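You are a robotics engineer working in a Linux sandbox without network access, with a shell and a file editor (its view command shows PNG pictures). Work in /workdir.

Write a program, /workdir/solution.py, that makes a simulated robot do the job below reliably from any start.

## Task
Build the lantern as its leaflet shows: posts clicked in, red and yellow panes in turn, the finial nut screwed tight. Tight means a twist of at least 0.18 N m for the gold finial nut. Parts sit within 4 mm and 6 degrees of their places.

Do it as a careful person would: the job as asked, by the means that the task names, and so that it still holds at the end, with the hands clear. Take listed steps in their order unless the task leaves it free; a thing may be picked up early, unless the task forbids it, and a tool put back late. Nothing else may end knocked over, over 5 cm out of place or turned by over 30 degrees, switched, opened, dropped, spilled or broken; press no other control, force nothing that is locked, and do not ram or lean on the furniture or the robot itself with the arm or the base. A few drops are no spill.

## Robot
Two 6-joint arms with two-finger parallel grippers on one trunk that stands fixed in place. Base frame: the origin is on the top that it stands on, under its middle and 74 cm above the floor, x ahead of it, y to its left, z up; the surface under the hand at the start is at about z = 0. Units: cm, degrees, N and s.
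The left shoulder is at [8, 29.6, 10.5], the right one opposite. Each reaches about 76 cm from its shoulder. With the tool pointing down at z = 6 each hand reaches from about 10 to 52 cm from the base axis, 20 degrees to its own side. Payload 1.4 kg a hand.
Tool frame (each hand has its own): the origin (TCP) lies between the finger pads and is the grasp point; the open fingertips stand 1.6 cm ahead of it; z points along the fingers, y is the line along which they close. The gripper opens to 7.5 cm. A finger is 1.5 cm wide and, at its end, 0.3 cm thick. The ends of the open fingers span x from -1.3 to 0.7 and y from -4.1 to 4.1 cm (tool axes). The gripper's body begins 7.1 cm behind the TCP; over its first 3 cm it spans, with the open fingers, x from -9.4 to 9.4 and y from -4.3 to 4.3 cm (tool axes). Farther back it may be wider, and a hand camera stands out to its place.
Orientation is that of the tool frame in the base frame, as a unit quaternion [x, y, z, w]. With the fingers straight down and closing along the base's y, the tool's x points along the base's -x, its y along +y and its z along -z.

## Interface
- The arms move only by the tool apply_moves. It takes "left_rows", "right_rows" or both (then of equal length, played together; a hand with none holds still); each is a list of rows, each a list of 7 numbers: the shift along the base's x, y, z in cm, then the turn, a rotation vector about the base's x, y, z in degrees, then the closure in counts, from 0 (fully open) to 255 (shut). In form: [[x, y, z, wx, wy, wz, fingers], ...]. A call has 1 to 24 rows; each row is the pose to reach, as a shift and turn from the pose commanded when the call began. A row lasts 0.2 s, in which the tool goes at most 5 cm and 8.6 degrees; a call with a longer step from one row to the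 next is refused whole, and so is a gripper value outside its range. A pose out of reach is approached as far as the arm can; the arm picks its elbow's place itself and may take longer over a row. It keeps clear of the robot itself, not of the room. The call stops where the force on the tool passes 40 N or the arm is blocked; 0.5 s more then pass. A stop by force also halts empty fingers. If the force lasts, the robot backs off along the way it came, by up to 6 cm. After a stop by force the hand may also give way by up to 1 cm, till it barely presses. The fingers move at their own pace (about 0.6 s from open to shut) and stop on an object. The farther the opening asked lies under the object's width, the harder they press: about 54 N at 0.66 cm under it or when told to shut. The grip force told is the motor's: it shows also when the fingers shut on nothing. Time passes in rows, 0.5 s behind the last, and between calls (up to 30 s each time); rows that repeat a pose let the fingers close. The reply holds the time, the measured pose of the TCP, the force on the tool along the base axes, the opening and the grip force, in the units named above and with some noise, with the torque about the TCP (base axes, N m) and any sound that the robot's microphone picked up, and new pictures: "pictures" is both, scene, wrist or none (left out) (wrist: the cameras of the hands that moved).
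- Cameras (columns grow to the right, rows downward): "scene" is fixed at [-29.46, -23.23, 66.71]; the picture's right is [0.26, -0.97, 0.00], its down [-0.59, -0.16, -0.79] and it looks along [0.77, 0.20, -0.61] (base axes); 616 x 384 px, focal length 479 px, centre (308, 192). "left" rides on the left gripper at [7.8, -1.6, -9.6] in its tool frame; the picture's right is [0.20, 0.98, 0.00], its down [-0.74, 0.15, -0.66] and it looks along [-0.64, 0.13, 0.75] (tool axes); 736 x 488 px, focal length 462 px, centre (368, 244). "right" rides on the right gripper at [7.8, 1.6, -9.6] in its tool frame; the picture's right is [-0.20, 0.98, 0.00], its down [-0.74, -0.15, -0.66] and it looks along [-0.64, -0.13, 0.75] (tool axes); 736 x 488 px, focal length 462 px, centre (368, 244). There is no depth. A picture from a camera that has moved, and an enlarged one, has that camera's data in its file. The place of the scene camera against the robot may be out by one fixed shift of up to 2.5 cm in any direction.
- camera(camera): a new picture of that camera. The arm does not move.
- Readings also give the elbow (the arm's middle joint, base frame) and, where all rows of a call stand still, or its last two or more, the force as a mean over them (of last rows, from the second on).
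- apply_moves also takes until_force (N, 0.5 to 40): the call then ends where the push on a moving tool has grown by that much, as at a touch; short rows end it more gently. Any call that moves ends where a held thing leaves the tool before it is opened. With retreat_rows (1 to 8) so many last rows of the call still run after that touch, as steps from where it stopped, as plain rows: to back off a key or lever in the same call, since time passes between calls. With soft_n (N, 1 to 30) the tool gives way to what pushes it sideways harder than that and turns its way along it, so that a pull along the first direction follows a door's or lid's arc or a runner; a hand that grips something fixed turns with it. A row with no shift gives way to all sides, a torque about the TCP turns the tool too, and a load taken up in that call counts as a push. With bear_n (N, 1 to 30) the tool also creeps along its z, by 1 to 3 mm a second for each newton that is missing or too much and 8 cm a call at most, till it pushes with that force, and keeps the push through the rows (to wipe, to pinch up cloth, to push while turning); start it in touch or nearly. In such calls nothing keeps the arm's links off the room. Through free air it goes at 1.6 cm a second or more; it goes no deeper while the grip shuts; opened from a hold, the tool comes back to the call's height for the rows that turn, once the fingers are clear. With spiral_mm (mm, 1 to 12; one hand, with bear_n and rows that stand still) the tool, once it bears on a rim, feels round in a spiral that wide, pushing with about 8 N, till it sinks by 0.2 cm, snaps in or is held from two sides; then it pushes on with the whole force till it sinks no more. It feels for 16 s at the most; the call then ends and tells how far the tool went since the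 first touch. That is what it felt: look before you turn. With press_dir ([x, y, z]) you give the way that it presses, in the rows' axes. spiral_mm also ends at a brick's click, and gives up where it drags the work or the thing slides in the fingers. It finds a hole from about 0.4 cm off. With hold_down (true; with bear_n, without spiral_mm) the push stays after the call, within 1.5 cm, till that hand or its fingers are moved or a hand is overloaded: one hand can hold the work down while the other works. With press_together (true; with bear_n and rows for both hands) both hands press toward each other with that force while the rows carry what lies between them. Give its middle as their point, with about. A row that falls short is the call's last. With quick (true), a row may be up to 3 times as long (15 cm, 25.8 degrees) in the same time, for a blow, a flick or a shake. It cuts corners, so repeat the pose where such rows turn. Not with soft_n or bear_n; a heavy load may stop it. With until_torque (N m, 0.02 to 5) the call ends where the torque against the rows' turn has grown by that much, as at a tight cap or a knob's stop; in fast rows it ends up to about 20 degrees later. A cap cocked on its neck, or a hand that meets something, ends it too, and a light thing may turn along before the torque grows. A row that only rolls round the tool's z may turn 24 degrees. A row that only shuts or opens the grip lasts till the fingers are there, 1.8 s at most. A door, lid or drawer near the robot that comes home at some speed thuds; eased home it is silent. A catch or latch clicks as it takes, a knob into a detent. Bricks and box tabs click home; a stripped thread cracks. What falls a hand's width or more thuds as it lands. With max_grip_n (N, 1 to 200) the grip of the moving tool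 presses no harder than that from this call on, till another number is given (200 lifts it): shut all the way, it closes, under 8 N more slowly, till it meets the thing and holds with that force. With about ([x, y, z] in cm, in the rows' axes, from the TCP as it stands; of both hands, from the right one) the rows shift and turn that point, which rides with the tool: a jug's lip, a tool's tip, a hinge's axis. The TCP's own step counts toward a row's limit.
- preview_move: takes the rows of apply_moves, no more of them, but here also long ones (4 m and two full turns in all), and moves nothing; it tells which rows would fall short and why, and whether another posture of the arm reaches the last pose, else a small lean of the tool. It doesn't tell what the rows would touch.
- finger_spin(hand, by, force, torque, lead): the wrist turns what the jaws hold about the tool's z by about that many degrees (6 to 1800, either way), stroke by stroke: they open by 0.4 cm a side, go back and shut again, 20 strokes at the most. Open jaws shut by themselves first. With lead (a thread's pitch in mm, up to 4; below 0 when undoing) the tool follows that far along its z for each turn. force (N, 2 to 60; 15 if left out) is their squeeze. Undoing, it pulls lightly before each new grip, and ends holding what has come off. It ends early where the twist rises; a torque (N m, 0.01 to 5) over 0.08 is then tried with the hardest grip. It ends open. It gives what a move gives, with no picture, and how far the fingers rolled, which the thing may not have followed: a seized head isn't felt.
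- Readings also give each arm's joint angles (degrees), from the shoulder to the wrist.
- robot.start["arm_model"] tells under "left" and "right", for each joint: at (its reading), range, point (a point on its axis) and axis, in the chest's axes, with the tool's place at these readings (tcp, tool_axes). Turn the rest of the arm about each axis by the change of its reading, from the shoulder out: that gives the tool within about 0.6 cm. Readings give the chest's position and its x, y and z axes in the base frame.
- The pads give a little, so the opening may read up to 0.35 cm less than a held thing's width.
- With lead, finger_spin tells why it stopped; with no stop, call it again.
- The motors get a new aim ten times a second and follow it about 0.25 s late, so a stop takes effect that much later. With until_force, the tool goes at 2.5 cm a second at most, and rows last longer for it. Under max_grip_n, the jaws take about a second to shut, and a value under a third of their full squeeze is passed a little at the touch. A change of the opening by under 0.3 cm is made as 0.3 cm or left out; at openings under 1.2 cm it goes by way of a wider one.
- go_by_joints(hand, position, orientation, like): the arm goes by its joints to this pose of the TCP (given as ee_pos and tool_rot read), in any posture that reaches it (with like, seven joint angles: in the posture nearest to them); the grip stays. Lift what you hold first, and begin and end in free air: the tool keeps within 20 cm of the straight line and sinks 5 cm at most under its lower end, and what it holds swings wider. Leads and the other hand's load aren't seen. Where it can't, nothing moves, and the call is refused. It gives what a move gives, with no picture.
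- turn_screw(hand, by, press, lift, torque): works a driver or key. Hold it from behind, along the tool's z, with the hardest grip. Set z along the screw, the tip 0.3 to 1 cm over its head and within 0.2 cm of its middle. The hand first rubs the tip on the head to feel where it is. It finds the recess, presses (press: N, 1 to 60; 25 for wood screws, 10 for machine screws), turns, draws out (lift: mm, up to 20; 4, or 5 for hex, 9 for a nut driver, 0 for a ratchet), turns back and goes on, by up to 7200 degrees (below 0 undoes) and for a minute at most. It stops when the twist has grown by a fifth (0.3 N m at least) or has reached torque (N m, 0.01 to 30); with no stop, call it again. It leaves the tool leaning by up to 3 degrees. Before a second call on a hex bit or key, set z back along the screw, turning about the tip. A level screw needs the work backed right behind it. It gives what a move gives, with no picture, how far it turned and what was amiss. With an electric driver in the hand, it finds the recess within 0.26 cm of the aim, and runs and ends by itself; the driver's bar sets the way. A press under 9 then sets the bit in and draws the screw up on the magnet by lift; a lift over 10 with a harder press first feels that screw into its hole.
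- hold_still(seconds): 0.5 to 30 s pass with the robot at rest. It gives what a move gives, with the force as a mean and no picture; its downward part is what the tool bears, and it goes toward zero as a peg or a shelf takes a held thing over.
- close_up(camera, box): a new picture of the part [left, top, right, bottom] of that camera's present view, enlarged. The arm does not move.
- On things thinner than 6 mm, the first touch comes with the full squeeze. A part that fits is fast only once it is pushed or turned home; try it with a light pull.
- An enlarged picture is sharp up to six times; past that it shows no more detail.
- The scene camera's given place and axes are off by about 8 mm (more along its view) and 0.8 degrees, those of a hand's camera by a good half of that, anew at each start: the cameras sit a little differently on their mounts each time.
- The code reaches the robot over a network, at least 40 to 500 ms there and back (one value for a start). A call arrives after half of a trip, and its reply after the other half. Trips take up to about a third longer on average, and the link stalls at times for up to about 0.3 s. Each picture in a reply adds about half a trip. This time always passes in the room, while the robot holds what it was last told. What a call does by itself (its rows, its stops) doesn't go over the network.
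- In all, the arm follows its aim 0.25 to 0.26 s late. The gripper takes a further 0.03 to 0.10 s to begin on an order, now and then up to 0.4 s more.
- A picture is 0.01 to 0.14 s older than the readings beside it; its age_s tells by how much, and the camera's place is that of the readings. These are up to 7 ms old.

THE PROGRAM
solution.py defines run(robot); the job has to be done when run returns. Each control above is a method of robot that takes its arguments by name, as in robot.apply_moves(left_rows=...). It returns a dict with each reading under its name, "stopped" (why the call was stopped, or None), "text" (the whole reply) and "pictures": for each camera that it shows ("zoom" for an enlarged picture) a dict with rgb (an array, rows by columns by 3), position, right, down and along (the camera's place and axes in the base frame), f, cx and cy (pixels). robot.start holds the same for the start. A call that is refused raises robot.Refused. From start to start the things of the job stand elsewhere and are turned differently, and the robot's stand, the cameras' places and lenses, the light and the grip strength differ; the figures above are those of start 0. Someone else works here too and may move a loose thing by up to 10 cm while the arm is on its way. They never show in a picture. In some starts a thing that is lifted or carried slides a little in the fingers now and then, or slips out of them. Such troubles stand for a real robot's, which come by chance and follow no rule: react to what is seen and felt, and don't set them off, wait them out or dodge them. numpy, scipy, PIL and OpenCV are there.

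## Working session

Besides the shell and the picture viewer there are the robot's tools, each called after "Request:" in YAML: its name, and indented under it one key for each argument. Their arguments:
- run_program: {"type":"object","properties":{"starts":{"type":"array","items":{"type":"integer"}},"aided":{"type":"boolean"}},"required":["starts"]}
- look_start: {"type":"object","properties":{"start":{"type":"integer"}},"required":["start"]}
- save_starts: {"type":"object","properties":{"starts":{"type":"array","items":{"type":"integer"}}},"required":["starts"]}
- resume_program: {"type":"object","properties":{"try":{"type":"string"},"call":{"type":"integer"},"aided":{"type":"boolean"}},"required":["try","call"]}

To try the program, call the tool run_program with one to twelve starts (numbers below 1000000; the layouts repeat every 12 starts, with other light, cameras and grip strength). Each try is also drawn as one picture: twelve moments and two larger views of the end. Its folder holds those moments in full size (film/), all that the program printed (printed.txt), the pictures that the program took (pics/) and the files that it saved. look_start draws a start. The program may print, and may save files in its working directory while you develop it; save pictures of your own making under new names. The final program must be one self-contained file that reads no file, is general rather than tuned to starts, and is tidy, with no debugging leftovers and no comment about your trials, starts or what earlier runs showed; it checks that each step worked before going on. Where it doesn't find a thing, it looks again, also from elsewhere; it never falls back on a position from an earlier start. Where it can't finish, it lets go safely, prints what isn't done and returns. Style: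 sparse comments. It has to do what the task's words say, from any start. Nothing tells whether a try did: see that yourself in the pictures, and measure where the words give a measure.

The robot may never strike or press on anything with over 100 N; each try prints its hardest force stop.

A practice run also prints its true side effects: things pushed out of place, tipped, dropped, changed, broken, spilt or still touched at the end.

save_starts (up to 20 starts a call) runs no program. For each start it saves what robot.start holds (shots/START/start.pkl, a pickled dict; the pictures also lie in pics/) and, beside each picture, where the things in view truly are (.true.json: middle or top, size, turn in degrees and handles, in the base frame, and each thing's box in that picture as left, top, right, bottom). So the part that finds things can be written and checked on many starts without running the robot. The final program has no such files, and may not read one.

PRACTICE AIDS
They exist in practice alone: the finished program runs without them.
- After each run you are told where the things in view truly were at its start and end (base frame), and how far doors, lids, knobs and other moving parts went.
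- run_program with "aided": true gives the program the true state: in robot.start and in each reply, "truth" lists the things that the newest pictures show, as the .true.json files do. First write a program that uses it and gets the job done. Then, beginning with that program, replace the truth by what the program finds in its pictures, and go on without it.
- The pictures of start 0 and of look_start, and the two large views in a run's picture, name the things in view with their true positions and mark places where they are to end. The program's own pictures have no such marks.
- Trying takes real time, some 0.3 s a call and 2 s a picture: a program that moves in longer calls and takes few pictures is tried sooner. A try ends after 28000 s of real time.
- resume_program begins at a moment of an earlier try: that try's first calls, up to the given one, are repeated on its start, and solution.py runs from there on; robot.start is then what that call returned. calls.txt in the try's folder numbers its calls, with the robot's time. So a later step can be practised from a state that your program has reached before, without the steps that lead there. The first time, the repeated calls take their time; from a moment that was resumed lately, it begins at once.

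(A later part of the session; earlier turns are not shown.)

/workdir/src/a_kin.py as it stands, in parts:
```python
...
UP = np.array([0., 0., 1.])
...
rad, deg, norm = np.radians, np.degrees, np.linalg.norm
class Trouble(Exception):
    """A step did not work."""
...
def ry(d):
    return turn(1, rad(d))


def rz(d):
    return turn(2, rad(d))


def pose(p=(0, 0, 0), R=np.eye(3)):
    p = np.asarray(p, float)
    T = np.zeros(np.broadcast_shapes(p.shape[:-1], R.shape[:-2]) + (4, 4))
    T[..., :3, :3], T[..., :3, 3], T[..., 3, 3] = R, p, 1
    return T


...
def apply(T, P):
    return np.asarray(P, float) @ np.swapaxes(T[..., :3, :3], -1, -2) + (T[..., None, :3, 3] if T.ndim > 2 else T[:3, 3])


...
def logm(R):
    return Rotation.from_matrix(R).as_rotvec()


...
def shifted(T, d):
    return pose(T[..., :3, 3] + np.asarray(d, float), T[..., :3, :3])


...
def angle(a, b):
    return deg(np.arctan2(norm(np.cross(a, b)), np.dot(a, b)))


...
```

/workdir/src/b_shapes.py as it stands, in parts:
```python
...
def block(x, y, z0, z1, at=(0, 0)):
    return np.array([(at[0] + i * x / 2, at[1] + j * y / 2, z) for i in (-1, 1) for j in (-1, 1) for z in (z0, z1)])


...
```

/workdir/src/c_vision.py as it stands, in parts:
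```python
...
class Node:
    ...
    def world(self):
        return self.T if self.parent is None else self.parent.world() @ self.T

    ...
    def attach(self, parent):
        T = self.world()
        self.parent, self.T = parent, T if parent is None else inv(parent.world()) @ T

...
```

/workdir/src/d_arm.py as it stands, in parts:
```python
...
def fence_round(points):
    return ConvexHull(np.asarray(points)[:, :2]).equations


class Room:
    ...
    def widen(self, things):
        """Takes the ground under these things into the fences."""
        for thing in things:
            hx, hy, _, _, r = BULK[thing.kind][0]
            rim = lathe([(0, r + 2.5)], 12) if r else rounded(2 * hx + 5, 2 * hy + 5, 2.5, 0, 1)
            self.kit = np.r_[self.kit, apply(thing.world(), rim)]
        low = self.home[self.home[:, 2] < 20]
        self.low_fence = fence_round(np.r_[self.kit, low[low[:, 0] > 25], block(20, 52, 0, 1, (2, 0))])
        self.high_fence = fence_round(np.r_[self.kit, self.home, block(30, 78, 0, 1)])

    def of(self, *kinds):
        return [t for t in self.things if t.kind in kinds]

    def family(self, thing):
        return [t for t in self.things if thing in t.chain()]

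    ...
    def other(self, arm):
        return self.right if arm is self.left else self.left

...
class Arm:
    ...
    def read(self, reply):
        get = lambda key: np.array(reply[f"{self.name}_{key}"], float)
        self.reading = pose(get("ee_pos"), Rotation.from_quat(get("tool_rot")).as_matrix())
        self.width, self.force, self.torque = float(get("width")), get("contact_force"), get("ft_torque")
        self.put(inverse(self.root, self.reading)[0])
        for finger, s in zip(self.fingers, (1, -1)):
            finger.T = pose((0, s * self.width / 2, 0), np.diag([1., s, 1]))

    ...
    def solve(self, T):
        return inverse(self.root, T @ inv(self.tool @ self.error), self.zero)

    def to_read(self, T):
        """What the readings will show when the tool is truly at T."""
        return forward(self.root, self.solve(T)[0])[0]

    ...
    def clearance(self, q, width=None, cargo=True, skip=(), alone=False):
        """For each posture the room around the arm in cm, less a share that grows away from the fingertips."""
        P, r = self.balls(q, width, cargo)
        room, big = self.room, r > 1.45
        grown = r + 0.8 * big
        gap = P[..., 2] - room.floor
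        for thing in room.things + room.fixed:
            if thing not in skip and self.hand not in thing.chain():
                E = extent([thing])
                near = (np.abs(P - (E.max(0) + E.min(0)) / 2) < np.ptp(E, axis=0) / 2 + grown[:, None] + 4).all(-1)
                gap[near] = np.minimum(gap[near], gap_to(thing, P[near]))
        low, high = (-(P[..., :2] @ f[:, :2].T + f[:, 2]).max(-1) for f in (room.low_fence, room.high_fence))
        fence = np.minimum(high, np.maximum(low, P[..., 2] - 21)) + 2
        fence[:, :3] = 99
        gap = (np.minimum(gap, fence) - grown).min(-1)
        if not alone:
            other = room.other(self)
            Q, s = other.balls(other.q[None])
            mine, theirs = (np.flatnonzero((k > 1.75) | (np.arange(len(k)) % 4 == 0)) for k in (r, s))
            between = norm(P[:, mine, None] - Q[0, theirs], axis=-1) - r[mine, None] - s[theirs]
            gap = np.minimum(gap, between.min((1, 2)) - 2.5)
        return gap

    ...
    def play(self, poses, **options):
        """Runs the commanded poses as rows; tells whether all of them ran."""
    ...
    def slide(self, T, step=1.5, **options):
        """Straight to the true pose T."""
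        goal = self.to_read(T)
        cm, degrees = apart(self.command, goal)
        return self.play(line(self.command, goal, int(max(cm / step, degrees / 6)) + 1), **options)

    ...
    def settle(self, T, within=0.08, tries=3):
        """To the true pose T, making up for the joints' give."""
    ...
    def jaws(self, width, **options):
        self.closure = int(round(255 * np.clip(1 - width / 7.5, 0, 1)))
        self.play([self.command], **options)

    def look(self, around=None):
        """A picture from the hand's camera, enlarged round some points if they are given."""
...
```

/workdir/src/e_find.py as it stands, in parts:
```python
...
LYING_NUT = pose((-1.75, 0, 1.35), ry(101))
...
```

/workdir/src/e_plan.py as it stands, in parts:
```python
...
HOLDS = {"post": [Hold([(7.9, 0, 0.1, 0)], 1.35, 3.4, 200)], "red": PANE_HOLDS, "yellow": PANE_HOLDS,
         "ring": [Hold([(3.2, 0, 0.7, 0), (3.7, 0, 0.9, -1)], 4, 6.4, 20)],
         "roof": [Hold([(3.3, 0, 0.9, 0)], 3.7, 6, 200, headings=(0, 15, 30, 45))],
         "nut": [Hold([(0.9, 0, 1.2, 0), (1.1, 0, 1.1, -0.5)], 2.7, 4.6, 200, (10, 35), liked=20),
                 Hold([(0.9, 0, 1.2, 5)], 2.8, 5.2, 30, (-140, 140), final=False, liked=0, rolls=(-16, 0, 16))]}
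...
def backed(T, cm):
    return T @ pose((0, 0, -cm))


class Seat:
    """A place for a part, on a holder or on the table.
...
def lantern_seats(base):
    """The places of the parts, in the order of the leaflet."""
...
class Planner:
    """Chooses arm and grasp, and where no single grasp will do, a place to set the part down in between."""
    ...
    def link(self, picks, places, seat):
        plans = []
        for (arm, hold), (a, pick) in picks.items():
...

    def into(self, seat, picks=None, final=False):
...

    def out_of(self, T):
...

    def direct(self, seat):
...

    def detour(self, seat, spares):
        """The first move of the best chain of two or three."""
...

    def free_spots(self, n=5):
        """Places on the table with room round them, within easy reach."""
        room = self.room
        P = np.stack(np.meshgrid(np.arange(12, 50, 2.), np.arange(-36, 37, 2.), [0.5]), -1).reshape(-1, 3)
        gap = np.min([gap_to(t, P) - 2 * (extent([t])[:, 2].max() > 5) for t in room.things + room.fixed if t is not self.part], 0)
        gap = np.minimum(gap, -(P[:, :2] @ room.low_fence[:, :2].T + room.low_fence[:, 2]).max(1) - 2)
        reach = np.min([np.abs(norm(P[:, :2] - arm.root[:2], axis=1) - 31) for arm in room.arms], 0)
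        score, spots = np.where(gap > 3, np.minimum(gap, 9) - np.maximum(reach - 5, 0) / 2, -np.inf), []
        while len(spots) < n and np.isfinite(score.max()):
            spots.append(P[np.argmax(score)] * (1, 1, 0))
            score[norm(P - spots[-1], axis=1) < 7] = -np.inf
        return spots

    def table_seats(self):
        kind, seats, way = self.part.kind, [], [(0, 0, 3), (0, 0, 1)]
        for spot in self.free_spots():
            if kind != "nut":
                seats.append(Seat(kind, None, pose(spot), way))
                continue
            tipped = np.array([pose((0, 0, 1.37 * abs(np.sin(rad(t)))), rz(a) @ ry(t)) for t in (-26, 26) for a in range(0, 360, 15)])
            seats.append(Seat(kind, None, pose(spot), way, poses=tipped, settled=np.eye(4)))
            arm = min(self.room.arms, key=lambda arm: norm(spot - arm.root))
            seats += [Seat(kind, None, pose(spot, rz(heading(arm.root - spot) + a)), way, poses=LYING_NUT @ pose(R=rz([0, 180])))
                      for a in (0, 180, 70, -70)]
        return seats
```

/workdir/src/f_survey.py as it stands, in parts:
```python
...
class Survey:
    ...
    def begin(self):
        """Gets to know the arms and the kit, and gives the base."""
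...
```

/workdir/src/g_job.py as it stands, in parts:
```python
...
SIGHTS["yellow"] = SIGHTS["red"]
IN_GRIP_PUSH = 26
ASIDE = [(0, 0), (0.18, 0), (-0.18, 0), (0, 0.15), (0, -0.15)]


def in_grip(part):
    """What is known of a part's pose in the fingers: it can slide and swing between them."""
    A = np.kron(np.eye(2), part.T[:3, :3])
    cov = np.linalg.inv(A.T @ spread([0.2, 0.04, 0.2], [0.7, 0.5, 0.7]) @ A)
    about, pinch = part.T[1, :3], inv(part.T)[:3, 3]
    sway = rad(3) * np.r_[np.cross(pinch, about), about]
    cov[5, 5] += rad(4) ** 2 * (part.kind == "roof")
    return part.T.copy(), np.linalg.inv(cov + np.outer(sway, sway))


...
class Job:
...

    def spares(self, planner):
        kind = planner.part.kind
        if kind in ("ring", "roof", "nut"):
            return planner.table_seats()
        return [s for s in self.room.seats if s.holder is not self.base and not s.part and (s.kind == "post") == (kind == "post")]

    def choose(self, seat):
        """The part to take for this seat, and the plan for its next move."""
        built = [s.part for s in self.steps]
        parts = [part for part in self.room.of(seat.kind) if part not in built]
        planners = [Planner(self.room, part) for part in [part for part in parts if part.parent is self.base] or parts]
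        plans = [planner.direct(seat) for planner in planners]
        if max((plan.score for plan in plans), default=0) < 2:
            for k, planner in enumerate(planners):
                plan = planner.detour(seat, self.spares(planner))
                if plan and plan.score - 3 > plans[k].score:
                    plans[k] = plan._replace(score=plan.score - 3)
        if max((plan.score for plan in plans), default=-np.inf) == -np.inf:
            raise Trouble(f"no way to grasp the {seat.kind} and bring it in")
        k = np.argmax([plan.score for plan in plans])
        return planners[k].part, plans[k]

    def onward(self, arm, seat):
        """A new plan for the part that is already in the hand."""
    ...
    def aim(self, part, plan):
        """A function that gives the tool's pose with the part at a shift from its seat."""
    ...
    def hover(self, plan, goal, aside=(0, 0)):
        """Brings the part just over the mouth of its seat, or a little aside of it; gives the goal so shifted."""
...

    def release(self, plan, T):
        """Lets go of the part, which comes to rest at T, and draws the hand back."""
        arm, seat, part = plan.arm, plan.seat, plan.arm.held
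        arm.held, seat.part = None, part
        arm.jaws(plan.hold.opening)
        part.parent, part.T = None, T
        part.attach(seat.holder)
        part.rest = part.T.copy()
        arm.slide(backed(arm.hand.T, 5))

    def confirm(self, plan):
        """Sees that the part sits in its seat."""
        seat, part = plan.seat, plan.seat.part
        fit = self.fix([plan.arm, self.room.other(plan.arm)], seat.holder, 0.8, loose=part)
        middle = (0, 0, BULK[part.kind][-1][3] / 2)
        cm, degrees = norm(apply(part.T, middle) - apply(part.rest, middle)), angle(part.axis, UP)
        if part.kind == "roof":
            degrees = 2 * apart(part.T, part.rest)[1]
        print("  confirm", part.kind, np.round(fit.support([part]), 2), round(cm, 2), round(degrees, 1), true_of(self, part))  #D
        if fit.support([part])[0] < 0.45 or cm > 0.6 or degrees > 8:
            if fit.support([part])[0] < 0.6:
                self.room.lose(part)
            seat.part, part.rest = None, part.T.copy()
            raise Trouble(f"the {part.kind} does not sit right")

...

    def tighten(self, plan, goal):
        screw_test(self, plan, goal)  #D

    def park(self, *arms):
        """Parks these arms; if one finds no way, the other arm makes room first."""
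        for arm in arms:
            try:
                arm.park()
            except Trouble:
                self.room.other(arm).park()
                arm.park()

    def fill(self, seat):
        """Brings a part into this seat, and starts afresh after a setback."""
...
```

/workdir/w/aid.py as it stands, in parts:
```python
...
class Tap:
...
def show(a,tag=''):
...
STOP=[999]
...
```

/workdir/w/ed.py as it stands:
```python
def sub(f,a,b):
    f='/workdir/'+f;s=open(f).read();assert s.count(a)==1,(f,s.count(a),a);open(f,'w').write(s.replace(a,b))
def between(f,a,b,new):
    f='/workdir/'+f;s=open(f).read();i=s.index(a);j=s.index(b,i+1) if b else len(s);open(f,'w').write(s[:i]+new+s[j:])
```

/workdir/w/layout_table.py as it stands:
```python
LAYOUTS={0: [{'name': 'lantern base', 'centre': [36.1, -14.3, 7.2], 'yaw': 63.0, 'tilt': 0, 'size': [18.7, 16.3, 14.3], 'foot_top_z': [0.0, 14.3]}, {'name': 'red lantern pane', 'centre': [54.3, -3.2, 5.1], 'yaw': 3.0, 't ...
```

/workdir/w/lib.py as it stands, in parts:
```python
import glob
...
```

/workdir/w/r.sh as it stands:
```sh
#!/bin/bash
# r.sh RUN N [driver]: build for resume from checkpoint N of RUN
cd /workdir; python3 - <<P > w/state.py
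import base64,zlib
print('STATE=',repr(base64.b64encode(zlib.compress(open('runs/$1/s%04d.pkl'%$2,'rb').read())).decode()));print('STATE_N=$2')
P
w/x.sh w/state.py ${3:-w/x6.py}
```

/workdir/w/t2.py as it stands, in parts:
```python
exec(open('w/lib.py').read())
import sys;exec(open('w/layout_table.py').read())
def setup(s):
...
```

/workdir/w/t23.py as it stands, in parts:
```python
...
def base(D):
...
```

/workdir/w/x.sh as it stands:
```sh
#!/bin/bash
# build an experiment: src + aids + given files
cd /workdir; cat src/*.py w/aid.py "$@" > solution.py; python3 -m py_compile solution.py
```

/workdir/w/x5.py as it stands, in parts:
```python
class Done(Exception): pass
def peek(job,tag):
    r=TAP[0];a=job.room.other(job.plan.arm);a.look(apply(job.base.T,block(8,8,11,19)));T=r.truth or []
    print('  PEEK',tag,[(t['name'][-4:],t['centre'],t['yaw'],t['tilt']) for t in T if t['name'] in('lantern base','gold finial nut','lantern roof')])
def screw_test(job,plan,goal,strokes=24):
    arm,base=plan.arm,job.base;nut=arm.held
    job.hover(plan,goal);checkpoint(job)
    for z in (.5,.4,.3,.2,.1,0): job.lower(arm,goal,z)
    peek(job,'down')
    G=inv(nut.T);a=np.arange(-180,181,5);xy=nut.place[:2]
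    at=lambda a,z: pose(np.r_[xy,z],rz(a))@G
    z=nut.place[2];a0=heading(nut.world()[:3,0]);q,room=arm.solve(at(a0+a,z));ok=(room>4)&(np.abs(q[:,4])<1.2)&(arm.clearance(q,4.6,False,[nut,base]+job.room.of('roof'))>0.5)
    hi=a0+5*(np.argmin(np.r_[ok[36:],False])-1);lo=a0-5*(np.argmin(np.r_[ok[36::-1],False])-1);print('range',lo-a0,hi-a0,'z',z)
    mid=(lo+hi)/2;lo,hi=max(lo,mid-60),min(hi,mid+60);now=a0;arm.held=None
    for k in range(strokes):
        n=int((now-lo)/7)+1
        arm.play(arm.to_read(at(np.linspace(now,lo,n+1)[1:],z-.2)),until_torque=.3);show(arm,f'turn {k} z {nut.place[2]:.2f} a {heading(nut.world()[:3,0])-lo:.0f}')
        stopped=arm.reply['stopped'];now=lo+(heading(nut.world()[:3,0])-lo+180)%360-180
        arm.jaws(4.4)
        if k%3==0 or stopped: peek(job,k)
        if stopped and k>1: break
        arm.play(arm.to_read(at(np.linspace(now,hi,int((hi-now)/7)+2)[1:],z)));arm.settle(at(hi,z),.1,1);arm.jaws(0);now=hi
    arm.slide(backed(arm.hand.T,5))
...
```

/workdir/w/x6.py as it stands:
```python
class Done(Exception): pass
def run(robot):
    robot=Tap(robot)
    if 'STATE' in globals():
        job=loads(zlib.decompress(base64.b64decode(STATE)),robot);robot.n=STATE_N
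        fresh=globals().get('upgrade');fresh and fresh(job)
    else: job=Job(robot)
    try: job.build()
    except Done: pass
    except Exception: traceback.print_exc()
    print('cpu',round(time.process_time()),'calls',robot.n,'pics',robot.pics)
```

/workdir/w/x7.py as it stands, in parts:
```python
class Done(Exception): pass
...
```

View /tmp/m.png

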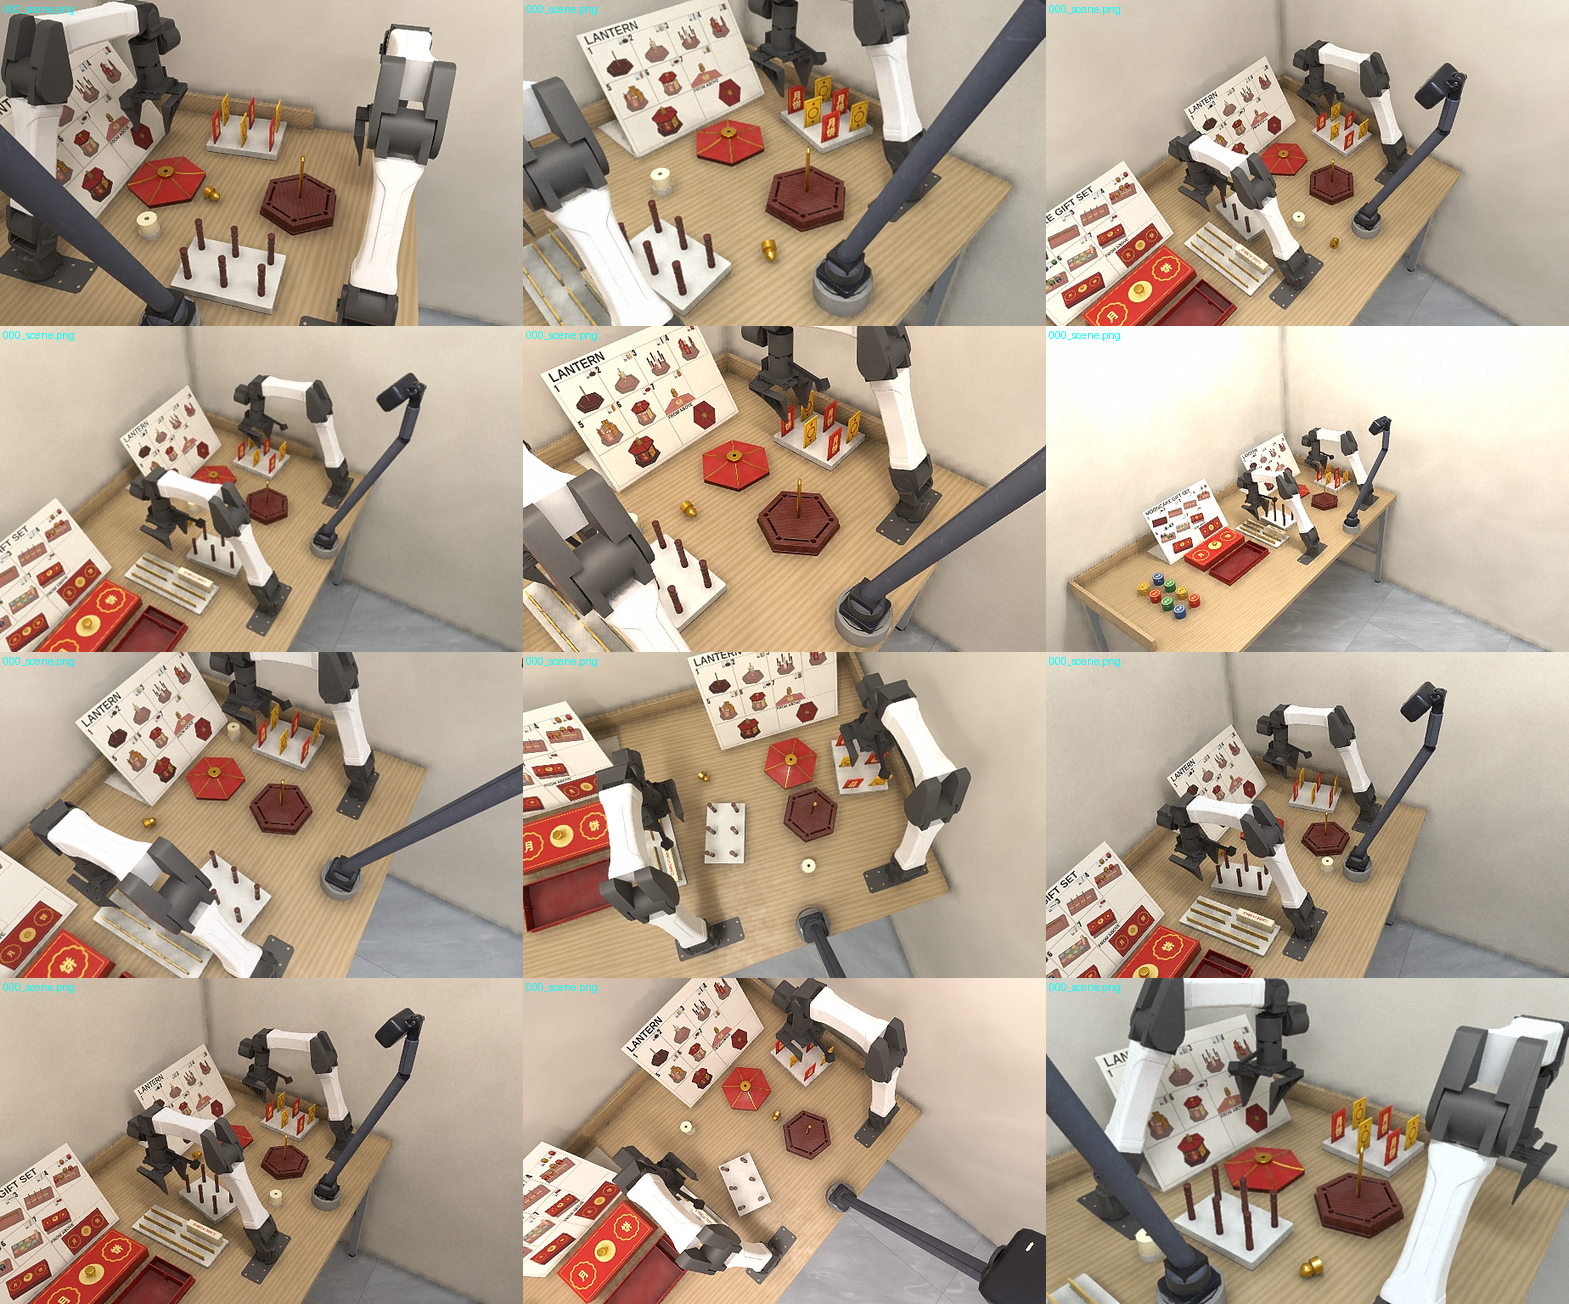

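```bash
cd /workdir && python3 - <<'E'
exec(open('w/ed.py').read())
A='src/d_arm.py'
sub(A,'''fence_round(np.r_[self.kit, self.home, block(30, 78, 0, 1)])''','''fence_round(np.r_[self.kit, self.home, block(30, 78, 0, 1), block(1, 50, 0, 1, (58, 0))])''')
sub(A,'''np.maximum(low, P[..., 2] - 21))''','''np.maximum(low + np.maximum(P[..., 2] - 8, 0) / 3, P[..., 2] - 21))''')
E
(python3 w/t2.py 0 1 2 3 4 5 > /tmp/a.txt &  python3 w/t2.py 6 7 8 9 10 11 > /tmp/b.txt; wait); cat /tmp/a.txt /tmp/b.txt
```

```text
0 15s riR10/25 poR13/15 poR13/10 poR13/10 poR13/10 poR12/10 poL10/45 reL11/30 reR6/35 ~reR2/65 reR10/40 yeL10/40 yeR7/55 yeL9/45 roR11/35 ~nuR7/34(8s) nuR9/30
1 13s riL8/40 poL13/15 poL13/10 poL12/25 poL8/30 poR11/40 poL12/20 reR11/10 reR9/20 reR5/0 yeR12/15 yeR11/10 ~yeR7/30 yeR10/10 roR12/20 ~nuL4/39(6s) nuL10/25
2 24s riR9/30 poL12/30 poL13/15 poL13/10 poL13/10 poL13/15 poL12/25 reR11/10 reR11/10 reR10/20 yeR11/10 yeR11/15 yeR6/30 roR12/20 ~nuR3/16(11s) ~nuR8/34(7s) nuR10/20
3 15s riL9/25 poL12/30 poL12/30 poL12/20 poL13/15 poL13/10 poL13/15 reR11/10 reR9/25 ~reR10/20 reR12/10 yeR11/20 yeR10/10 ~yeR7/30 yeR10/10 roR12/20 nut:NONE
4 12s riL5/45 poL13/10 poL13/10 poR12/25 poR11/35 poL12/25 poL13/15 reR12/20 reR10/10 reR6/5 yeR12/25 yeR11/15 yeR4/45 roR12/20 ~nuR8/34(6s) nuR10/20
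5 14s riR9/25 poR12/30 poR11/35 poL13/20 poL13/15 poL12/25 poR10/45 reR11/20 reR11/10 ~reR8/20 reR9/5 yeR10/20 yeR11/10 ~yeR7/30 yeR11/10 roR12/20 ~nuL6/39(7s) nuR10/20
6 11s riR9/25 poL12/20 poL13/15 poL13/15 poR12/25 poR10/40 post:NONE reR10/20 reR11/10 reR11/15 yeR11/10 yeR8/20 yeR10/35 roR12/20 ~nuR6/34(6s) nuR10/20
7 14s riL8/50 poR12/30 poR11/30 poL12/25 poL13/15 poL13/15 poL12/30 reR12/15 reR8/10 ~reR10/30 reR12/15 yeR11/15 yeR11/10 ~yeR8/40 yeR11/10 roR12/20 ~nuL5/39(6s) nuR10/20
8 27s riL8/40 poL13/10 poL13/10 poL12/25 poL11/30 poL12/30 poL13/15 reR11/20 reR8/5 reR10/10 yeR9/15 yeR10/20 yeR8/25 roR12/20 ~nuL1/34(12s) ~nuR4/34(8s) nuL10/25
9 15s riR9/25 poL12/25 poL12/30 poL12/20 poL13/15 poL13/10 poL13/10 reR10/10 reR11/20 reR11/10 yeR12/10 yeR9/20 yeR7/30 roR12/20 ~nuR8/34(8s) nuR10/20
10 12s riL8/40 poL13/10 poL13/10 poL12/20 poR11/35 poL12/30 poL13/15 reR11/10 reR7/15 ~reR10/25 reR11/10 yeR11/15 yeR10/10 ~yeR7/30 yeR10/10 roR12/20 ~nuL1/34(6s) nuR10/20
11 23s ~riL6/0 riR8/50 poR13/15 poR13/15 poR13/15 poR13/10 poR12/25 poR12/25 reL11/35 reR7/30 reR3/60 yeL9/45 yeR8/45 yeR5/45 roR12/30 ~nuR5/11(8s) ~nuR8/34(5s) nuR10/20
```

```bash
cd /workdir && cat > w/t25.py <<'E'
import sys;A=sys.argv[1:];sys.argv=sys.argv[:1]
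exec(open('w/t2.py').read())
def advance(job,n):
    for seat in job.steps[:n]:
        built=[s.part for s in job.steps];part=[p for p in job.room.of(seat.kind) if p not in built][0]
        if seat.kind=='post':
            try: part=job.choose(seat)[0]
            except Trouble: pass
        for sp in job.room.seats:
            if sp.part is part: sp.part=None
        part.parent,part.T=job.base,seat.node.T.copy();seat.part=part
def cnt(o): return {(a.name[0],HOLDS[pl.part.kind].index(h)):(int(np.isfinite(s).sum()),round(s.max(),1)) for (a,h),(s,_) in o.items()}
if A:
    job=setup(int(A[0]));advance(job,int(A[1]));seat=job.steps[int(A[1])]
    part=[p for p in job.room.of(seat.kind) if p.parent is not job.base][0];pl=Planner(job.room,part);pl.direct(seat)
    print(part.place,seat.node.place,'picks',cnt(pl.picks),'into',cnt(pl.into(seat,final=True)))
    for (a,h),(s,_) in pl.picks.items(): print(a.name,np.flatnonzero(np.isfinite(s)))
    for sp in job.spares(pl):
        leave=pl.out_of(sp.node.world()@(sp.poses[0] if sp.settled is None else sp.settled))
        print(sp.node.place,sp.settled is None,'first',round(pl.link(pl.picks,pl.into(sp,pl.picks),sp).score,1),'last',round(pl.link(leave,pl.into(seat,final=True),seat).score,1))
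E
python3 w/t25.py 6 6; python3 w/t25.py 3 14
```

```text
[47.41 13.58  1.65] [27. -8. 14.] picks {('l', 0): (0, -inf), ('l', 1): (23, 6.0), ('r', 0): (0, -inf), ('r', 1): (4, 4.2)} into {('l', 0): (8, 6.2), ('l', 1): (0, -inf), ('r', 0): (10, 6.3), ('r', 1): (0, -inf)}
left []
left [147 148 150 151 152 153 154 155 156 157 158 159 160 161 162 163 164 165 166 167 168 169 170]
right []
right [165 167 168 169]
[14.  6.  0.] False first -inf last 10.3
[14.  6.  0.] True first -inf last -inf
[14.  6.  0.] True first 8.4 last -inf
[14.  6.  0.] True first 7.1 last -inf
[14.  6.  0.] True first -inf last -inf
[36.  8.  0.] False first -inf last 10.1
[36.  8.  0.] True first -inf last -inf
[36.  8.  0.] True first 8.9 last -inf
[36.  8.  0.] True first 5.6 last -inf
[36.  8.  0.] True first -inf last -inf
[22.  8.  0.] False first -inf last 9.8
[22.  8.  0.] True first -inf last -inf
[22.  8.  0.] True first 7.4 last -inf
[22.  8.  0.] True first 5.8 last -inf
[22.  8.  0.] True first -inf last -inf
[ 46. -14.   0.] False first -inf last 10.2
[ 46. -14.   0.] True first -inf last -inf
[ 46. -14.   0.] True first -inf last -inf
[ 46. -14.   0.] True first 3.6 last -inf
[ 46. -14.   0.] True first -inf last -inf
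[12. -2.  0.] False first -inf last -inf
[12. -2.  0.] True first -inf last -inf
[12. -2.  0.] True first -inf last -inf
[12. -2.  0.] True first -inf last -inf
[12. -2.  0.] True first -inf last -infTraceback (most recent call last):
  File "/workdir/w/t25.py", line 15, in <module>
    part=[p for p in job.room.of(seat.kind) if p.parent is not job.base][0];pl=Planner(job.room,part);pl.direct(seat)
         ~~~~~~~~~~~~~~~~~~~~~~~~~~~~~~~~~~~~~~~~~~~~~~~~~~~~~~~~~~~~~~~^^^
IndexError: list index out of range
```

```bash
cd /workdir && cat > w/t26.py <<'E'
exec(open('w/t25.py').read().replace('A=sys.argv[1:]','A=[]'))
job=setup(3);advance(job,14);room=job.room;nut=room.of('nut')[0];room.things=[nut]
room.low_fence=room.high_fence=fence_round(block(200,200,0,1));room.fixed=room.fixed[1:]
pl=Planner(room,nut);arm=room.left;H=HOLDS['nut'][1];way=[(0,0,3),(0,0,1)]
lean=lambda T: round(angle(T[:3,2],-UP)*(1 if T[2,0]<0 else -1))
tipped=np.array([pose((0,0,1.37*abs(np.sin(rad(t)))),rz(a)@ry(t)) for t in(-26,26) for a in range(0,360,15)])
come={d:pl.into(Seat('nut',None,pose(arm.root*(1,1,0)+rz(-45)@(d,0,0)),way,poses=tipped))[arm,H] for d in(20,26,32,38,44,50)}
for d,(s,T) in come.items(): print('stand',d,[(int(k//3*5-140),int(k%3-1),lean(T[k]),round(s[k])) for k in np.flatnonzero(np.isfinite(s)) if abs(k//3*5-140)>54])
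for d in(20,26,32,38,44,50):
    row=[]
    for a in range(0,181,20):
        s,T=pl.out_of(pose(arm.root*(1,1,0)+rz(-45)@(d,0,0),rz(135+a))@LYING_NUT)[arm,H]
        row.append(max((np.max(s+c[0]+H.merit),k) for k,c in come.items()))
    print(d,[(round(x) if x>-99 else None,k) for x,k in row])
E
python3 w/t26.py
```

```text
stand 20 [(-65, 0, -39, 3), (-60, -1, -34, 3), (-60, 0, -34, 5), (-60, 1, -34, 3), (-55, -1, -29, 4), (-55, 0, -29, 5), (-55, 1, -29, 4), (55, -1, 29, 4), (55, 0, 29, 5), (55, 1, 29, 4), (60, -1, 34, 4), (60, 0, 34, 5), (60, 1, 34, 4), (65, -1, 39, 4), (65, 0, 39, 5), (65, 1, 39, 4), (70, -1, 44, 3), (70, 0, 44, 4), (70, 1, 44, 3)]
stand 26 [(-65, 0, -39, 3), (-60, -1, -34, 3), (-60, 0, -34, 5), (-60, 1, -34, 3), (-55, -1, -29, 4), (-55, 0, -29, 5), (-55, 1, -29, 4), (55, -1, 29, 5), (55, 0, 29, 6), (55, 1, 29, 5), (60, -1, 34, 4), (60, 0, 34, 6), (60, 1, 34, 4), (65, -1, 39, 4), (65, 0, 39, 5), (65, 1, 39, 4), (70, -1, 44, 3), (70, 0, 44, 4), (70, 1, 44, 3)]
stand 32 [(-65, 0, -39, 3), (-60, -1, -34, 3), (-60, 0, -34, 5), (-60, 1, -34, 3), (-55, -1, -29, 4), (-55, 0, -29, 5), (-55, 1, -29, 4), (55, -1, 29, 5), (55, 0, 29, 6), (55, 1, 29, 5), (60, -1, 34, 4), (60, 0, 34, 6), (60, 1, 34, 4), (65, -1, 39, 4), (65, 0, 39, 6), (65, 1, 39, 4), (70, -1, 44, 4), (70, 0, 44, 4), (70, 1, 44, 4)]
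stand 38 [(-65, 0, -39, 2), (-60, -1, -34, 3), (-60, 0, -34, 5), (-60, 1, -34, 3), (-55, -1, -29, 4), (-55, 0, -29, 5), (-55, 1, -29, 4), (55, -1, 29, 5), (55, 0, 29, 6), (55, 1, 29, 5), (60, -1, 34, 4), (60, 0, 34, 6), (60, 1, 34, 4), (65, -1, 39, 4), (65, 0, 39, 6), (65, 1, 39, 4), (70, -1, 44, 4), (70, 0, 44, 4), (70, 1, 44, 4)]
stand 44 [(-65, 0, -39, 3), (-60, -1, -34, 3), (-60, 0, -34, 5), (-60, 1, -34, 3), (-55, -1, -29, 4), (-55, 0, -29, 5), (-55, 1, -29, 4), (55, -1, 29, 5), (55, 0, 29, 6), (55, 1, 29, 5), (60, -1, 34, 4), (60, 0, 34, 6), (60, 1, 34, 4), (65, -1, 39, 4), (65, 0, 39, 6), (65, 1, 39, 4), (70, -1, 44, 4), (70, 0, 44, 4), (70, 1, 44, 4)]
stand 50 [(-65, 0, -39, 2), (-60, -1, -34, 3), (-60, 0, -34, 4), (-60, 1, -34, 3), (-55, -1, -29, 4), (-55, 0, -29, 4), (-55, 1, -29, 4), (55, -1, 29, 5), (55, 0, 29, 6), (55, 1, 29, 5), (60, -1, 34, 4), (60, 0, 34, 6), (60, 1, 34, 4), (65, -1, 39, 4), (65, 0, 39, 6), (65, 1, 39, 4), (70, -1, 44, 4), (70, 0, 44, 4), (70, 1, 44, 4)]
20 [(None, 50), (6, 20), (10, 20), (10, 38), (10, 38), (10, 38), (9, 38), (7, 50), (3, 50), (None, 50)]
26 [(10, 20), (10, 20), (10, 20), (10, 20), (10, 38), (10, 38), (7, 50), (3, 50), (None, 50), (None, 50)]
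32 [(11, 20), (10, 20), (10, 20), (10, 20), (10, 38), (9, 38), (4, 50), (None, 50), (None, 50), (None, 50)]
38 [(11, 20), (10, 20), (10, 20), (10, 20), (10, 38), (7, 50), (None, 50), (None, 50), (None, 50), (None, 50)]
44 [(11, 20), (10, 20), (10, 20), (10, 20), (10, 38), (5, 50), (None, 50), (None, 50), (None, 50), (None, 50)]
50 [(11, 20), (10, 20), (10, 20), (10, 20), (8, 20), (4, 20), (None, 50), (None, 50), (None, 50), (None, 50)]
```

```bash
cd /workdir && python3 - <<'E'
exec(open('w/ed.py').read())
P='src/e_plan.py'
sub(P,'def free_spots(self, n=5):','def free_spots(self, n):')
sub(P,'np.arange(12, 50, 2.)','np.arange(12, 54, 2.)')
sub(P,'np.minimum(gap, 9) - np.maximum(reach - 5, 0) / 2','np.minimum(gap, 12) - np.maximum(reach - 7, 0) / 2')
sub(P,'''    def table_seats(self):''','''    def table_seats(self, many):''')
sub(P,'for spot in self.free_spots():','for spot in self.free_spots(12 if many else 4):')
sub(P,'for a in (0, 180, 70, -70)]','for a in (range(0, 360, 40) if many else (0, 70, -70))]')
J='src/g_job.py'
sub(J,'def spares(self, planner):','def spares(self, planner, many=False):')
sub(J,'planner.table_seats()','planner.table_seats(many)')
sub(J,'''        if max((plan.score for plan in plans), default=0) < 2:
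            for k, planner in enumerate(planners):
                plan = planner.detour(seat, self.spares(planner))
''','''        for many in (False, True):
            for k, planner in enumerate(planners if max((plan.score for plan in plans), default=0) < 2 else []):
                plan = planner.detour(seat, self.spares(planner, many))
''')
s=open('w/layout_table.py').read();exec(s)
import collections
for k in range(12): print(k,collections.Counter(t['name'] for t in LAYOUTS[k]).values())
E
(python3 w/t2.py 0 1 2 3 4 5 > /tmp/a.txt &  python3 w/t2.py 6 7 8 9 10 11 > /tmp/b.txt; wait); cat /tmp/a.txt /tmp/b.txt
```

```text
0 dict_values([1, 3, 3, 1, 1, 6, 1])
1 dict_values([1, 3, 3, 1, 1, 6, 1])
2 dict_values([1, 3, 3, 1, 1, 6, 1, 1])
3 dict_values([1, 3, 3, 1, 1, 6, 1, 1])
4 dict_values([1, 3, 3, 1, 1, 6, 1])
5 dict_values([1, 3, 3, 1, 6, 1, 1])
6 dict_values([1, 3, 3, 1, 1, 5, 1])
7 dict_values([1, 3, 3, 1, 1, 6, 1])
8 dict_values([1, 3, 3, 1, 1, 6, 1])
9 dict_values([1, 3, 3, 1, 1, 6, 1])
10 dict_values([1, 3, 3, 1, 1, 6, 1])
11 dict_values([1, 3, 3, 1, 1, 6, 1])
0 13s riR10/25 poR13/15 poR13/10 poR13/10 poR13/10 poR12/10 poL10/45 reL11/30 reR6/35 ~reR2/65 reR10/40 yeL10/40 yeR7/55 yeL9/45 roR11/35 ~nuR7/34(5s) nuR10/20
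1 12s riL8/40 poL13/15 poL13/10 poL12/25 poL8/30 poR11/40 poL12/20 reR11/10 reR9/20 reR5/0 yeR12/15 yeR11/10 ~yeR7/30 yeR10/10 roR12/20 ~nuL5/39(5s) nuL10/25
2 20s riR9/30 poL12/30 poL13/15 poL13/10 poL13/10 poL13/15 poL12/25 reR11/10 reR11/10 reR10/20 yeR11/10 yeR11/15 yeR6/30 roR12/20 ~nuR3/16(8s) ~nuR6/34(5s) nuR10/20
3 18s riL9/25 poL12/30 poL12/30 poL12/20 poL13/15 poL13/10 poL13/15 reR11/10 reR9/25 ~reR10/20 reR12/10 yeR11/20 yeR10/10 ~yeR7/30 yeR10/10 roR12/20 ~nuL2/9(7s) ~nuL7/44(5s) nuR10/20
4 11s riL5/45 poL13/10 poL13/10 poR12/25 poR11/35 poL12/25 poL13/15 reR12/20 reR10/10 reR6/5 yeR12/25 yeR11/15 yeR4/45 roR12/20 ~nuR8/34(4s) nuR10/20
5 13s riR9/25 poR12/30 poR11/35 poL13/20 poL13/15 poL12/25 poR10/45 reR11/20 reR11/10 ~reR8/20 reR9/5 yeR10/20 yeR11/10 ~yeR7/30 yeR11/10 roR12/20 ~nuL6/39(6s) nuR10/20
6 9s riR9/25 poL12/20 poL13/15 poL13/15 poR12/25 poR10/40 post:NONE reR10/20 reR11/10 reR11/15 yeR11/10 yeR8/20 yeR10/35 roR12/20 ~nuR6/34(4s) nuL10/25
7 12s riL8/50 poR12/30 poR11/30 poL12/25 poL13/15 poL13/15 poL12/30 reR12/15 reR8/10 ~reR10/30 reR12/15 yeR11/15 yeR11/10 ~yeR8/40 yeR11/10 roR12/20 ~nuL5/39(5s) nuR10/20
8 55s riL8/40 poL13/10 poL13/10 poL12/25 poL11/30 poL12/30 poL13/15 reR11/20 reR8/5 reR10/10 yeR9/15 yeR10/20 yeR8/25 roR12/20 ~nuL1/34(43s) ~nuR8/34(5s) nuL10/25
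9 12s riR9/25 poL12/25 poL12/30 poL12/20 poL13/15 poL13/10 poL13/10 reR10/10 reR11/20 reR11/10 yeR12/10 yeR9/20 yeR7/30 roR12/20 ~nuR8/34(5s) nuR10/20
10 32s riL8/40 poL13/10 poL13/10 poL12/20 poR11/35 poL12/30 poL13/15 reR11/10 reR7/15 ~reR10/25 reR11/10 yeR11/15 yeR10/10 ~yeR7/30 yeR10/10 roR12/20 ~nuL1/34(26s) nuR10/20
11 20s ~riL4/40 riR10/30 poR13/15 poR13/15 poR13/15 poR13/10 poR12/25 poR12/25 reL11/35 reR7/30 reR3/60 yeL9/45 yeR8/45 yeR5/45 roR12/30 ~nuR5/11(7s) ~nuR8/34(4s) nuR10/20
```

```bash
cd /workdir && python3 - <<'E'
exec(open('w/ed.py').read())
J='src/g_job.py'
between(J,'''    def tighten(''','''    def park(''','''    def touch(self, arm, goal):
        """Lowers the nut till it bears on the rod."""
        lag = arm.reading[2, 3] - arm.command[2, 3]
        for _ in range(14):
            arm.settle(goal((0, 0, (arm.hand.T - goal())[2, 3] - 0.15)), 0, 1)
            show(arm, f"touch {(arm.hand.T - goal())[:3, 3].round(2)}")  #D
            if arm.reading[2, 3] - arm.command[2, 3] - lag > 0.3 or (arm.hand.T - goal())[2, 3] < -0.2:
                return

    def stroke_ends(self, arm, T, centre):
        """How far the hand can turn from the pose T about the rod, clockwise and back."""
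        q, room = arm.solve(orbit(T, centre, np.arange(-130, 131, 5)))
        ok = (room > 5) & (np.abs(q[:, 4]) < 1.2) & (arm.clearance(q, 4.6, False, self.room.family(self.base)) > 0.5)
        on, back = (5 * np.argmin(np.r_[side, False]) for side in (ok[25::-1], ok[27:]))
        on = min(on, max(65, 130 - back))
        return -on, min(back, 130 - on)

    def tighten(self, plan, goal):
        """Screws the nut down in strokes, till the twist has twice stopped the hand."""
        arm, nut = plan.arm, plan.arm.held
        aimed = self.hover(plan, goal)
        self.touch(arm, aimed)
        T = aimed((0, 0, (arm.hand.T - aimed())[2, 3]))
        centre = (T @ nut.T)[:3, 3]
        end, start = self.stroke_ends(arm, T, centre)
        print("  strokes", end, start, centre)  #D
        now, turned, stops = 0, 0, 0
        self.let_go(plan, T @ nut.T)
        while turned < 9 * 360:
            sunk = min(turned / 360 * PITCH, 0.45)
            at = lambda a, b, down=0: arm.to_read(shifted(orbit(T, centre, np.linspace(a, b, int(abs(b - a) / 7) + 2)[1:]), -(sunk + down) * UP))
            if turned:
                arm.play(at(now, start))
                arm.settle(shifted(orbit(T, centre, start), -sunk * UP), 0.1, 1)
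                arm.jaws(0)
                now = start
            if not 2.1 < arm.width < 3.1:
                raise Trouble("the nut is not between the fingers")
            arm.play(at(now, end, 0.2 if turned < 360 else 0.05), until_torque=TWIST)
            was, now = now, deg(logm(arm.hand.T[:3, :3] @ T[:3, :3].T)[2])
            show(arm, f"turn {was - now:.0f} {turned:.0f}")  #D
            turned += max(was - now, 1)
            stops = stops + 1 if "torque" in arm.reply["text"].split("stopped")[-1][:80] and arm.reply["stopped"] and (not stops or was - now < 30) else 0
            nut_hook(self, stops, T, centre, now)  #D
            arm.jaws(plan.hold.opening)
            if stops == 2:
                return
        raise Trouble("the nut does not come tight")

''')
sub(J,'''def in_grip(part):''','''def orbit(T, centre, degrees):
    return pose(centre, rz(degrees)) @ shifted(T, -centre)


def in_grip(part):''')
sub(J,'IN_GRIP_PUSH = 26\n','IN_GRIP_PUSH, TWIST, PITCH = 26, 0.3, 0.125\n')
between(J,'''    def release(''','''    def confirm(''','''    def let_go(self, plan, T):
        """Notes that the part is now in its seat, at T."""
        part, plan.arm.held = plan.arm.held, None
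        part.parent, part.T, plan.seat.part = None, T, part
        part.attach(plan.seat.holder)
        part.rest = part.T.copy()

    def release(self, plan, T):
        self.let_go(plan, T)
        plan.arm.jaws(plan.hold.opening)
        plan.arm.slide(backed(plan.arm.hand.T, 5))

''')
s=open('w/x6.py').read()
open('w/x7.py','w').write(s+'''
def peek(job,tag):
    r=TAP[0];a=job.room.other(job.plan.arm);a.look(apply(job.base.T,block(8,8,11,19)));T=r.truth or []
    print('  PEEK',tag,[(t['name'][-4:],t['centre'],t['yaw'],t['tilt']) for t in T if t['name'] in('lantern base','gold finial nut','lantern roof')])
def nut_hook(job,stops,T,centre,now):
    arm=job.plan.arm
    if stops: print(repr(arm.reply['stopped']));peek(job,'stop')
    if stops==2:
        T0=arm.command
        for a in range(0,61,4):
            arm.play([orbit(T0,centre,-a)]*3);show(arm,f'wind {a} {deg(logm(arm.reading[:3,:3] @ T0[:3, :3].T)[2]):.1f}')
            if a%12==0: peek(job,a)
        raise Done()
def upgrade(job):
    job.unsure=False;job.survey.absent=[]
    for a in job.room.arms: a.clicked=False
    p=job.plan;part,job.plan=job.onward(p.arm,p.seat);p=p._replace(place=p.arm.hand.T)
    try: job.tighten(p,job.aim(part,p))
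    except Done: pass
    STOP[0]=0;job.steps[0].part=None
''')
E
w/r.sh 017_start16 748 w/x7.py
```

```text
(no output)
```

Request:
resume_program:
  try: "017_start16"
  call: 748
  aided: true

```text
start 16: the program crashed; ended at 1242 s after 2 calls; force stops 5, the hardest at 45 N; side effects: none; picture: runs/021_start16/film.png
truly, at the start (base frame, cm): lantern base middle [23.4, -10.6, 7.2], turned 94.0 degrees; red lantern pane middle [29.9, -33.0, 5.1], turned -89.0 degrees; yellow lantern pane middle [30.0, -41.6, 5.1], turned -89.0 degrees; red lantern pane middle [37.5, -41.5, 5.1], turned -89.0 degrees; yellow lantern pane middle [37.4, -32.9, 5.1], turned -89.0 degrees; red lantern pane middle [44.9, -32.8, 5.1], turned -89.0 degrees; yellow lantern pane middle [45.0, -41.4, 5.1], turned -89.0 degrees; ring light middle [49.8, 14.5, 2.2], turned -154.0 degrees; lantern roof middle [47.8, -15.4, 1.9], turned -100.0 degrees; lantern post middle [26.4, 20.6, 5.3], turned -91.0 degrees; lantern post middle [26.3, 13.6, 5.3], turned -91.0 degrees; lantern post middle [33.4, 20.4, 5.3], turned -91.0 degrees; lantern post middle [33.3, 13.4, 5.3], turned -91.0 degrees; lantern post middle [40.4, 20.3, 5.3], turned -91.0 degrees; lantern post middle [40.3, 13.3, 5.3], turned -91.0 degrees; gold finial nut middle [44.3, 2.8, 1.3], turned 176.0 degrees
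truly, at the end (base frame, cm): lantern base middle [37.8, -1.5, 7.3], turned -67.0 degrees; red lantern pane middle [29.7, -36.7, 5.0], turned -81.0 degrees; yellow lantern pane middle [30.4, -42.0, 5.3], turned -90.0 degrees; red lantern pane middle [37.3, -41.6, 5.1], turned -89.0 degrees; yellow lantern pane middle [37.1, -33.0, 5.0], turned -89.0 degrees; red lantern pane middle [44.9, -32.8, 5.1], turned -89.0 degrees; yellow lantern pane middle [45.0, -41.4, 5.1], turned -89.0 degrees; ring light middle [36.3, -2.5, 7.4], turned -63.0 degrees; lantern roof middle [47.8, -15.4, 1.9], turned -100.0 degrees; lantern post middle [38.2, -5.6, 1.2], turned 127.0 degrees; lantern post middle [32.7, 3.7, 7.4], turned 118.0 degrees; lantern post middle [34.1, 0.3, 1.2], turned 125.0 degrees; lantern post middle [40.9, -8.1, 7.4], turned 124.0 degrees; lantern post middle [39.1, -1.5, 0.7], turned -45.0 degrees; lantern post middle [35.4, 1.2, 13.6], turned -29.0 degrees; gold finial nut middle [44.3, 2.8, 1.3], turned 176.0 degrees
  [750] before slid: 0.00:0/0.05:52 all 0.01:211 | 0.00:3/0.00:17 all 0.00:81 palm(0.0,0.0) palm(0.0,0.0) nut(1.3,0.2) base(0.0,0.0)
  [750] fix base: 0.00:0/0.04:49 all 0.01:207 | 0.00:3/0.00:18 all 0.00:82 palm(0.0,0.0) palm(0.0,0.0) nut(0.1,0.1) base(0.0,0.0)
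Traceback (most recent call last):
  File "solution.py", line 1874, in run
    fresh=globals().get('upgrade');fresh and fresh(job)
                                             ~~~~~^^^^^
  File "solution.py", line 1897, in upgrade
    try: job.tighten(p,job.aim(part,p))
         ~~~~~~~~~~~^^^^^^^^^^^^^^^^^^^
  File "solution.py", line 1689, in tighten
    aimed = self.hover(plan, goal)
  File "solution.py", line 1555, in hover
    self.sight(arm, plan.seat.holder, 0.5)
    ~~~~~~~~~~^^^^^^^^^^^^^^^^^^^^^^^^^^^^
  File "solution.py", line 1545, in sight
    fit = self.fix([arm, self.room.other(arm)], holder, cm)
  File "solution.py", line 1434, in fix
    raise Trouble(f"the {anchor.kind} is not seen where it was")
<run_path>.Trouble: the base is not seen where it was
```

```bash
cd /workdir && python3 - <<'E'
s=open('w/x6.py').read()
open('w/x8.py','w').write('''class Done(Exception): pass
def peek(job,tag):
    r=TAP[0];a=job.room.other(job.plan.arm);a.look(apply(job.base.T,block(8,8,11,19)));T=r.truth or []
    print('  PEEK',tag,[(t['name'][-4:],t['centre'],t['yaw'],t['tilt']) for t in T if t['name'] in('lantern base','gold finial nut','lantern roof')])
def tighten(self,plan,goal):
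    arm,nut=plan.arm,plan.arm.held
    for aside,by in(((.5,0),60),((0,.35),60),((-.3,0),60),((0,-.2),60),((0,0),20),((0,0),0)):
        print('ASIDE',aside,by);aimed=self.hover(plan,goal,aside);self.touch(arm,aimed);peek(self,'touch')
        T=aimed((0,0,(arm.hand.T-aimed())[2,3]));c=(T@nut.T)[:3,3]
        at=lambda a,b,down=0: arm.to_read(shifted(orbit(T,c,np.linspace(a,b,int(abs(b-a)/7)+2)[1:]),-down*UP))
        arm.play(at(0,-by,.2),until_torque=.3);show(arm,'turned');peek(self,'turned')
        for up in(.3,.6): arm.play(at(-by,-by,-up));show(arm,f'pull {up} {(arm.hand.T-aimed())[2,3]:.2f}')
        peek(self,'pulled')
        arm.play(at(-by,-by,0));arm.play(at(-by,60,-.1));arm.play(at(60,60,-.6));show(arm,'undone');peek(self,'undone')
        arm.play(at(60,0,-.8))
    raise Done()
Job.tighten=tighten
def run(robot):
    robot=Tap(robot);job=Job(robot)
    try:
        job.base=job.survey.begin();job.steps=lantern_seats(job.base);job.room.seats+=job.steps;job.fill(job.steps[-1])
    except Done: pass
    except Exception: traceback.print_exc()
    print('cpu',round(time.process_time()),'calls',robot.n,'pics',robot.pics)
''')
E
w/x.sh w/x8.py
```

```text
(no output)
```

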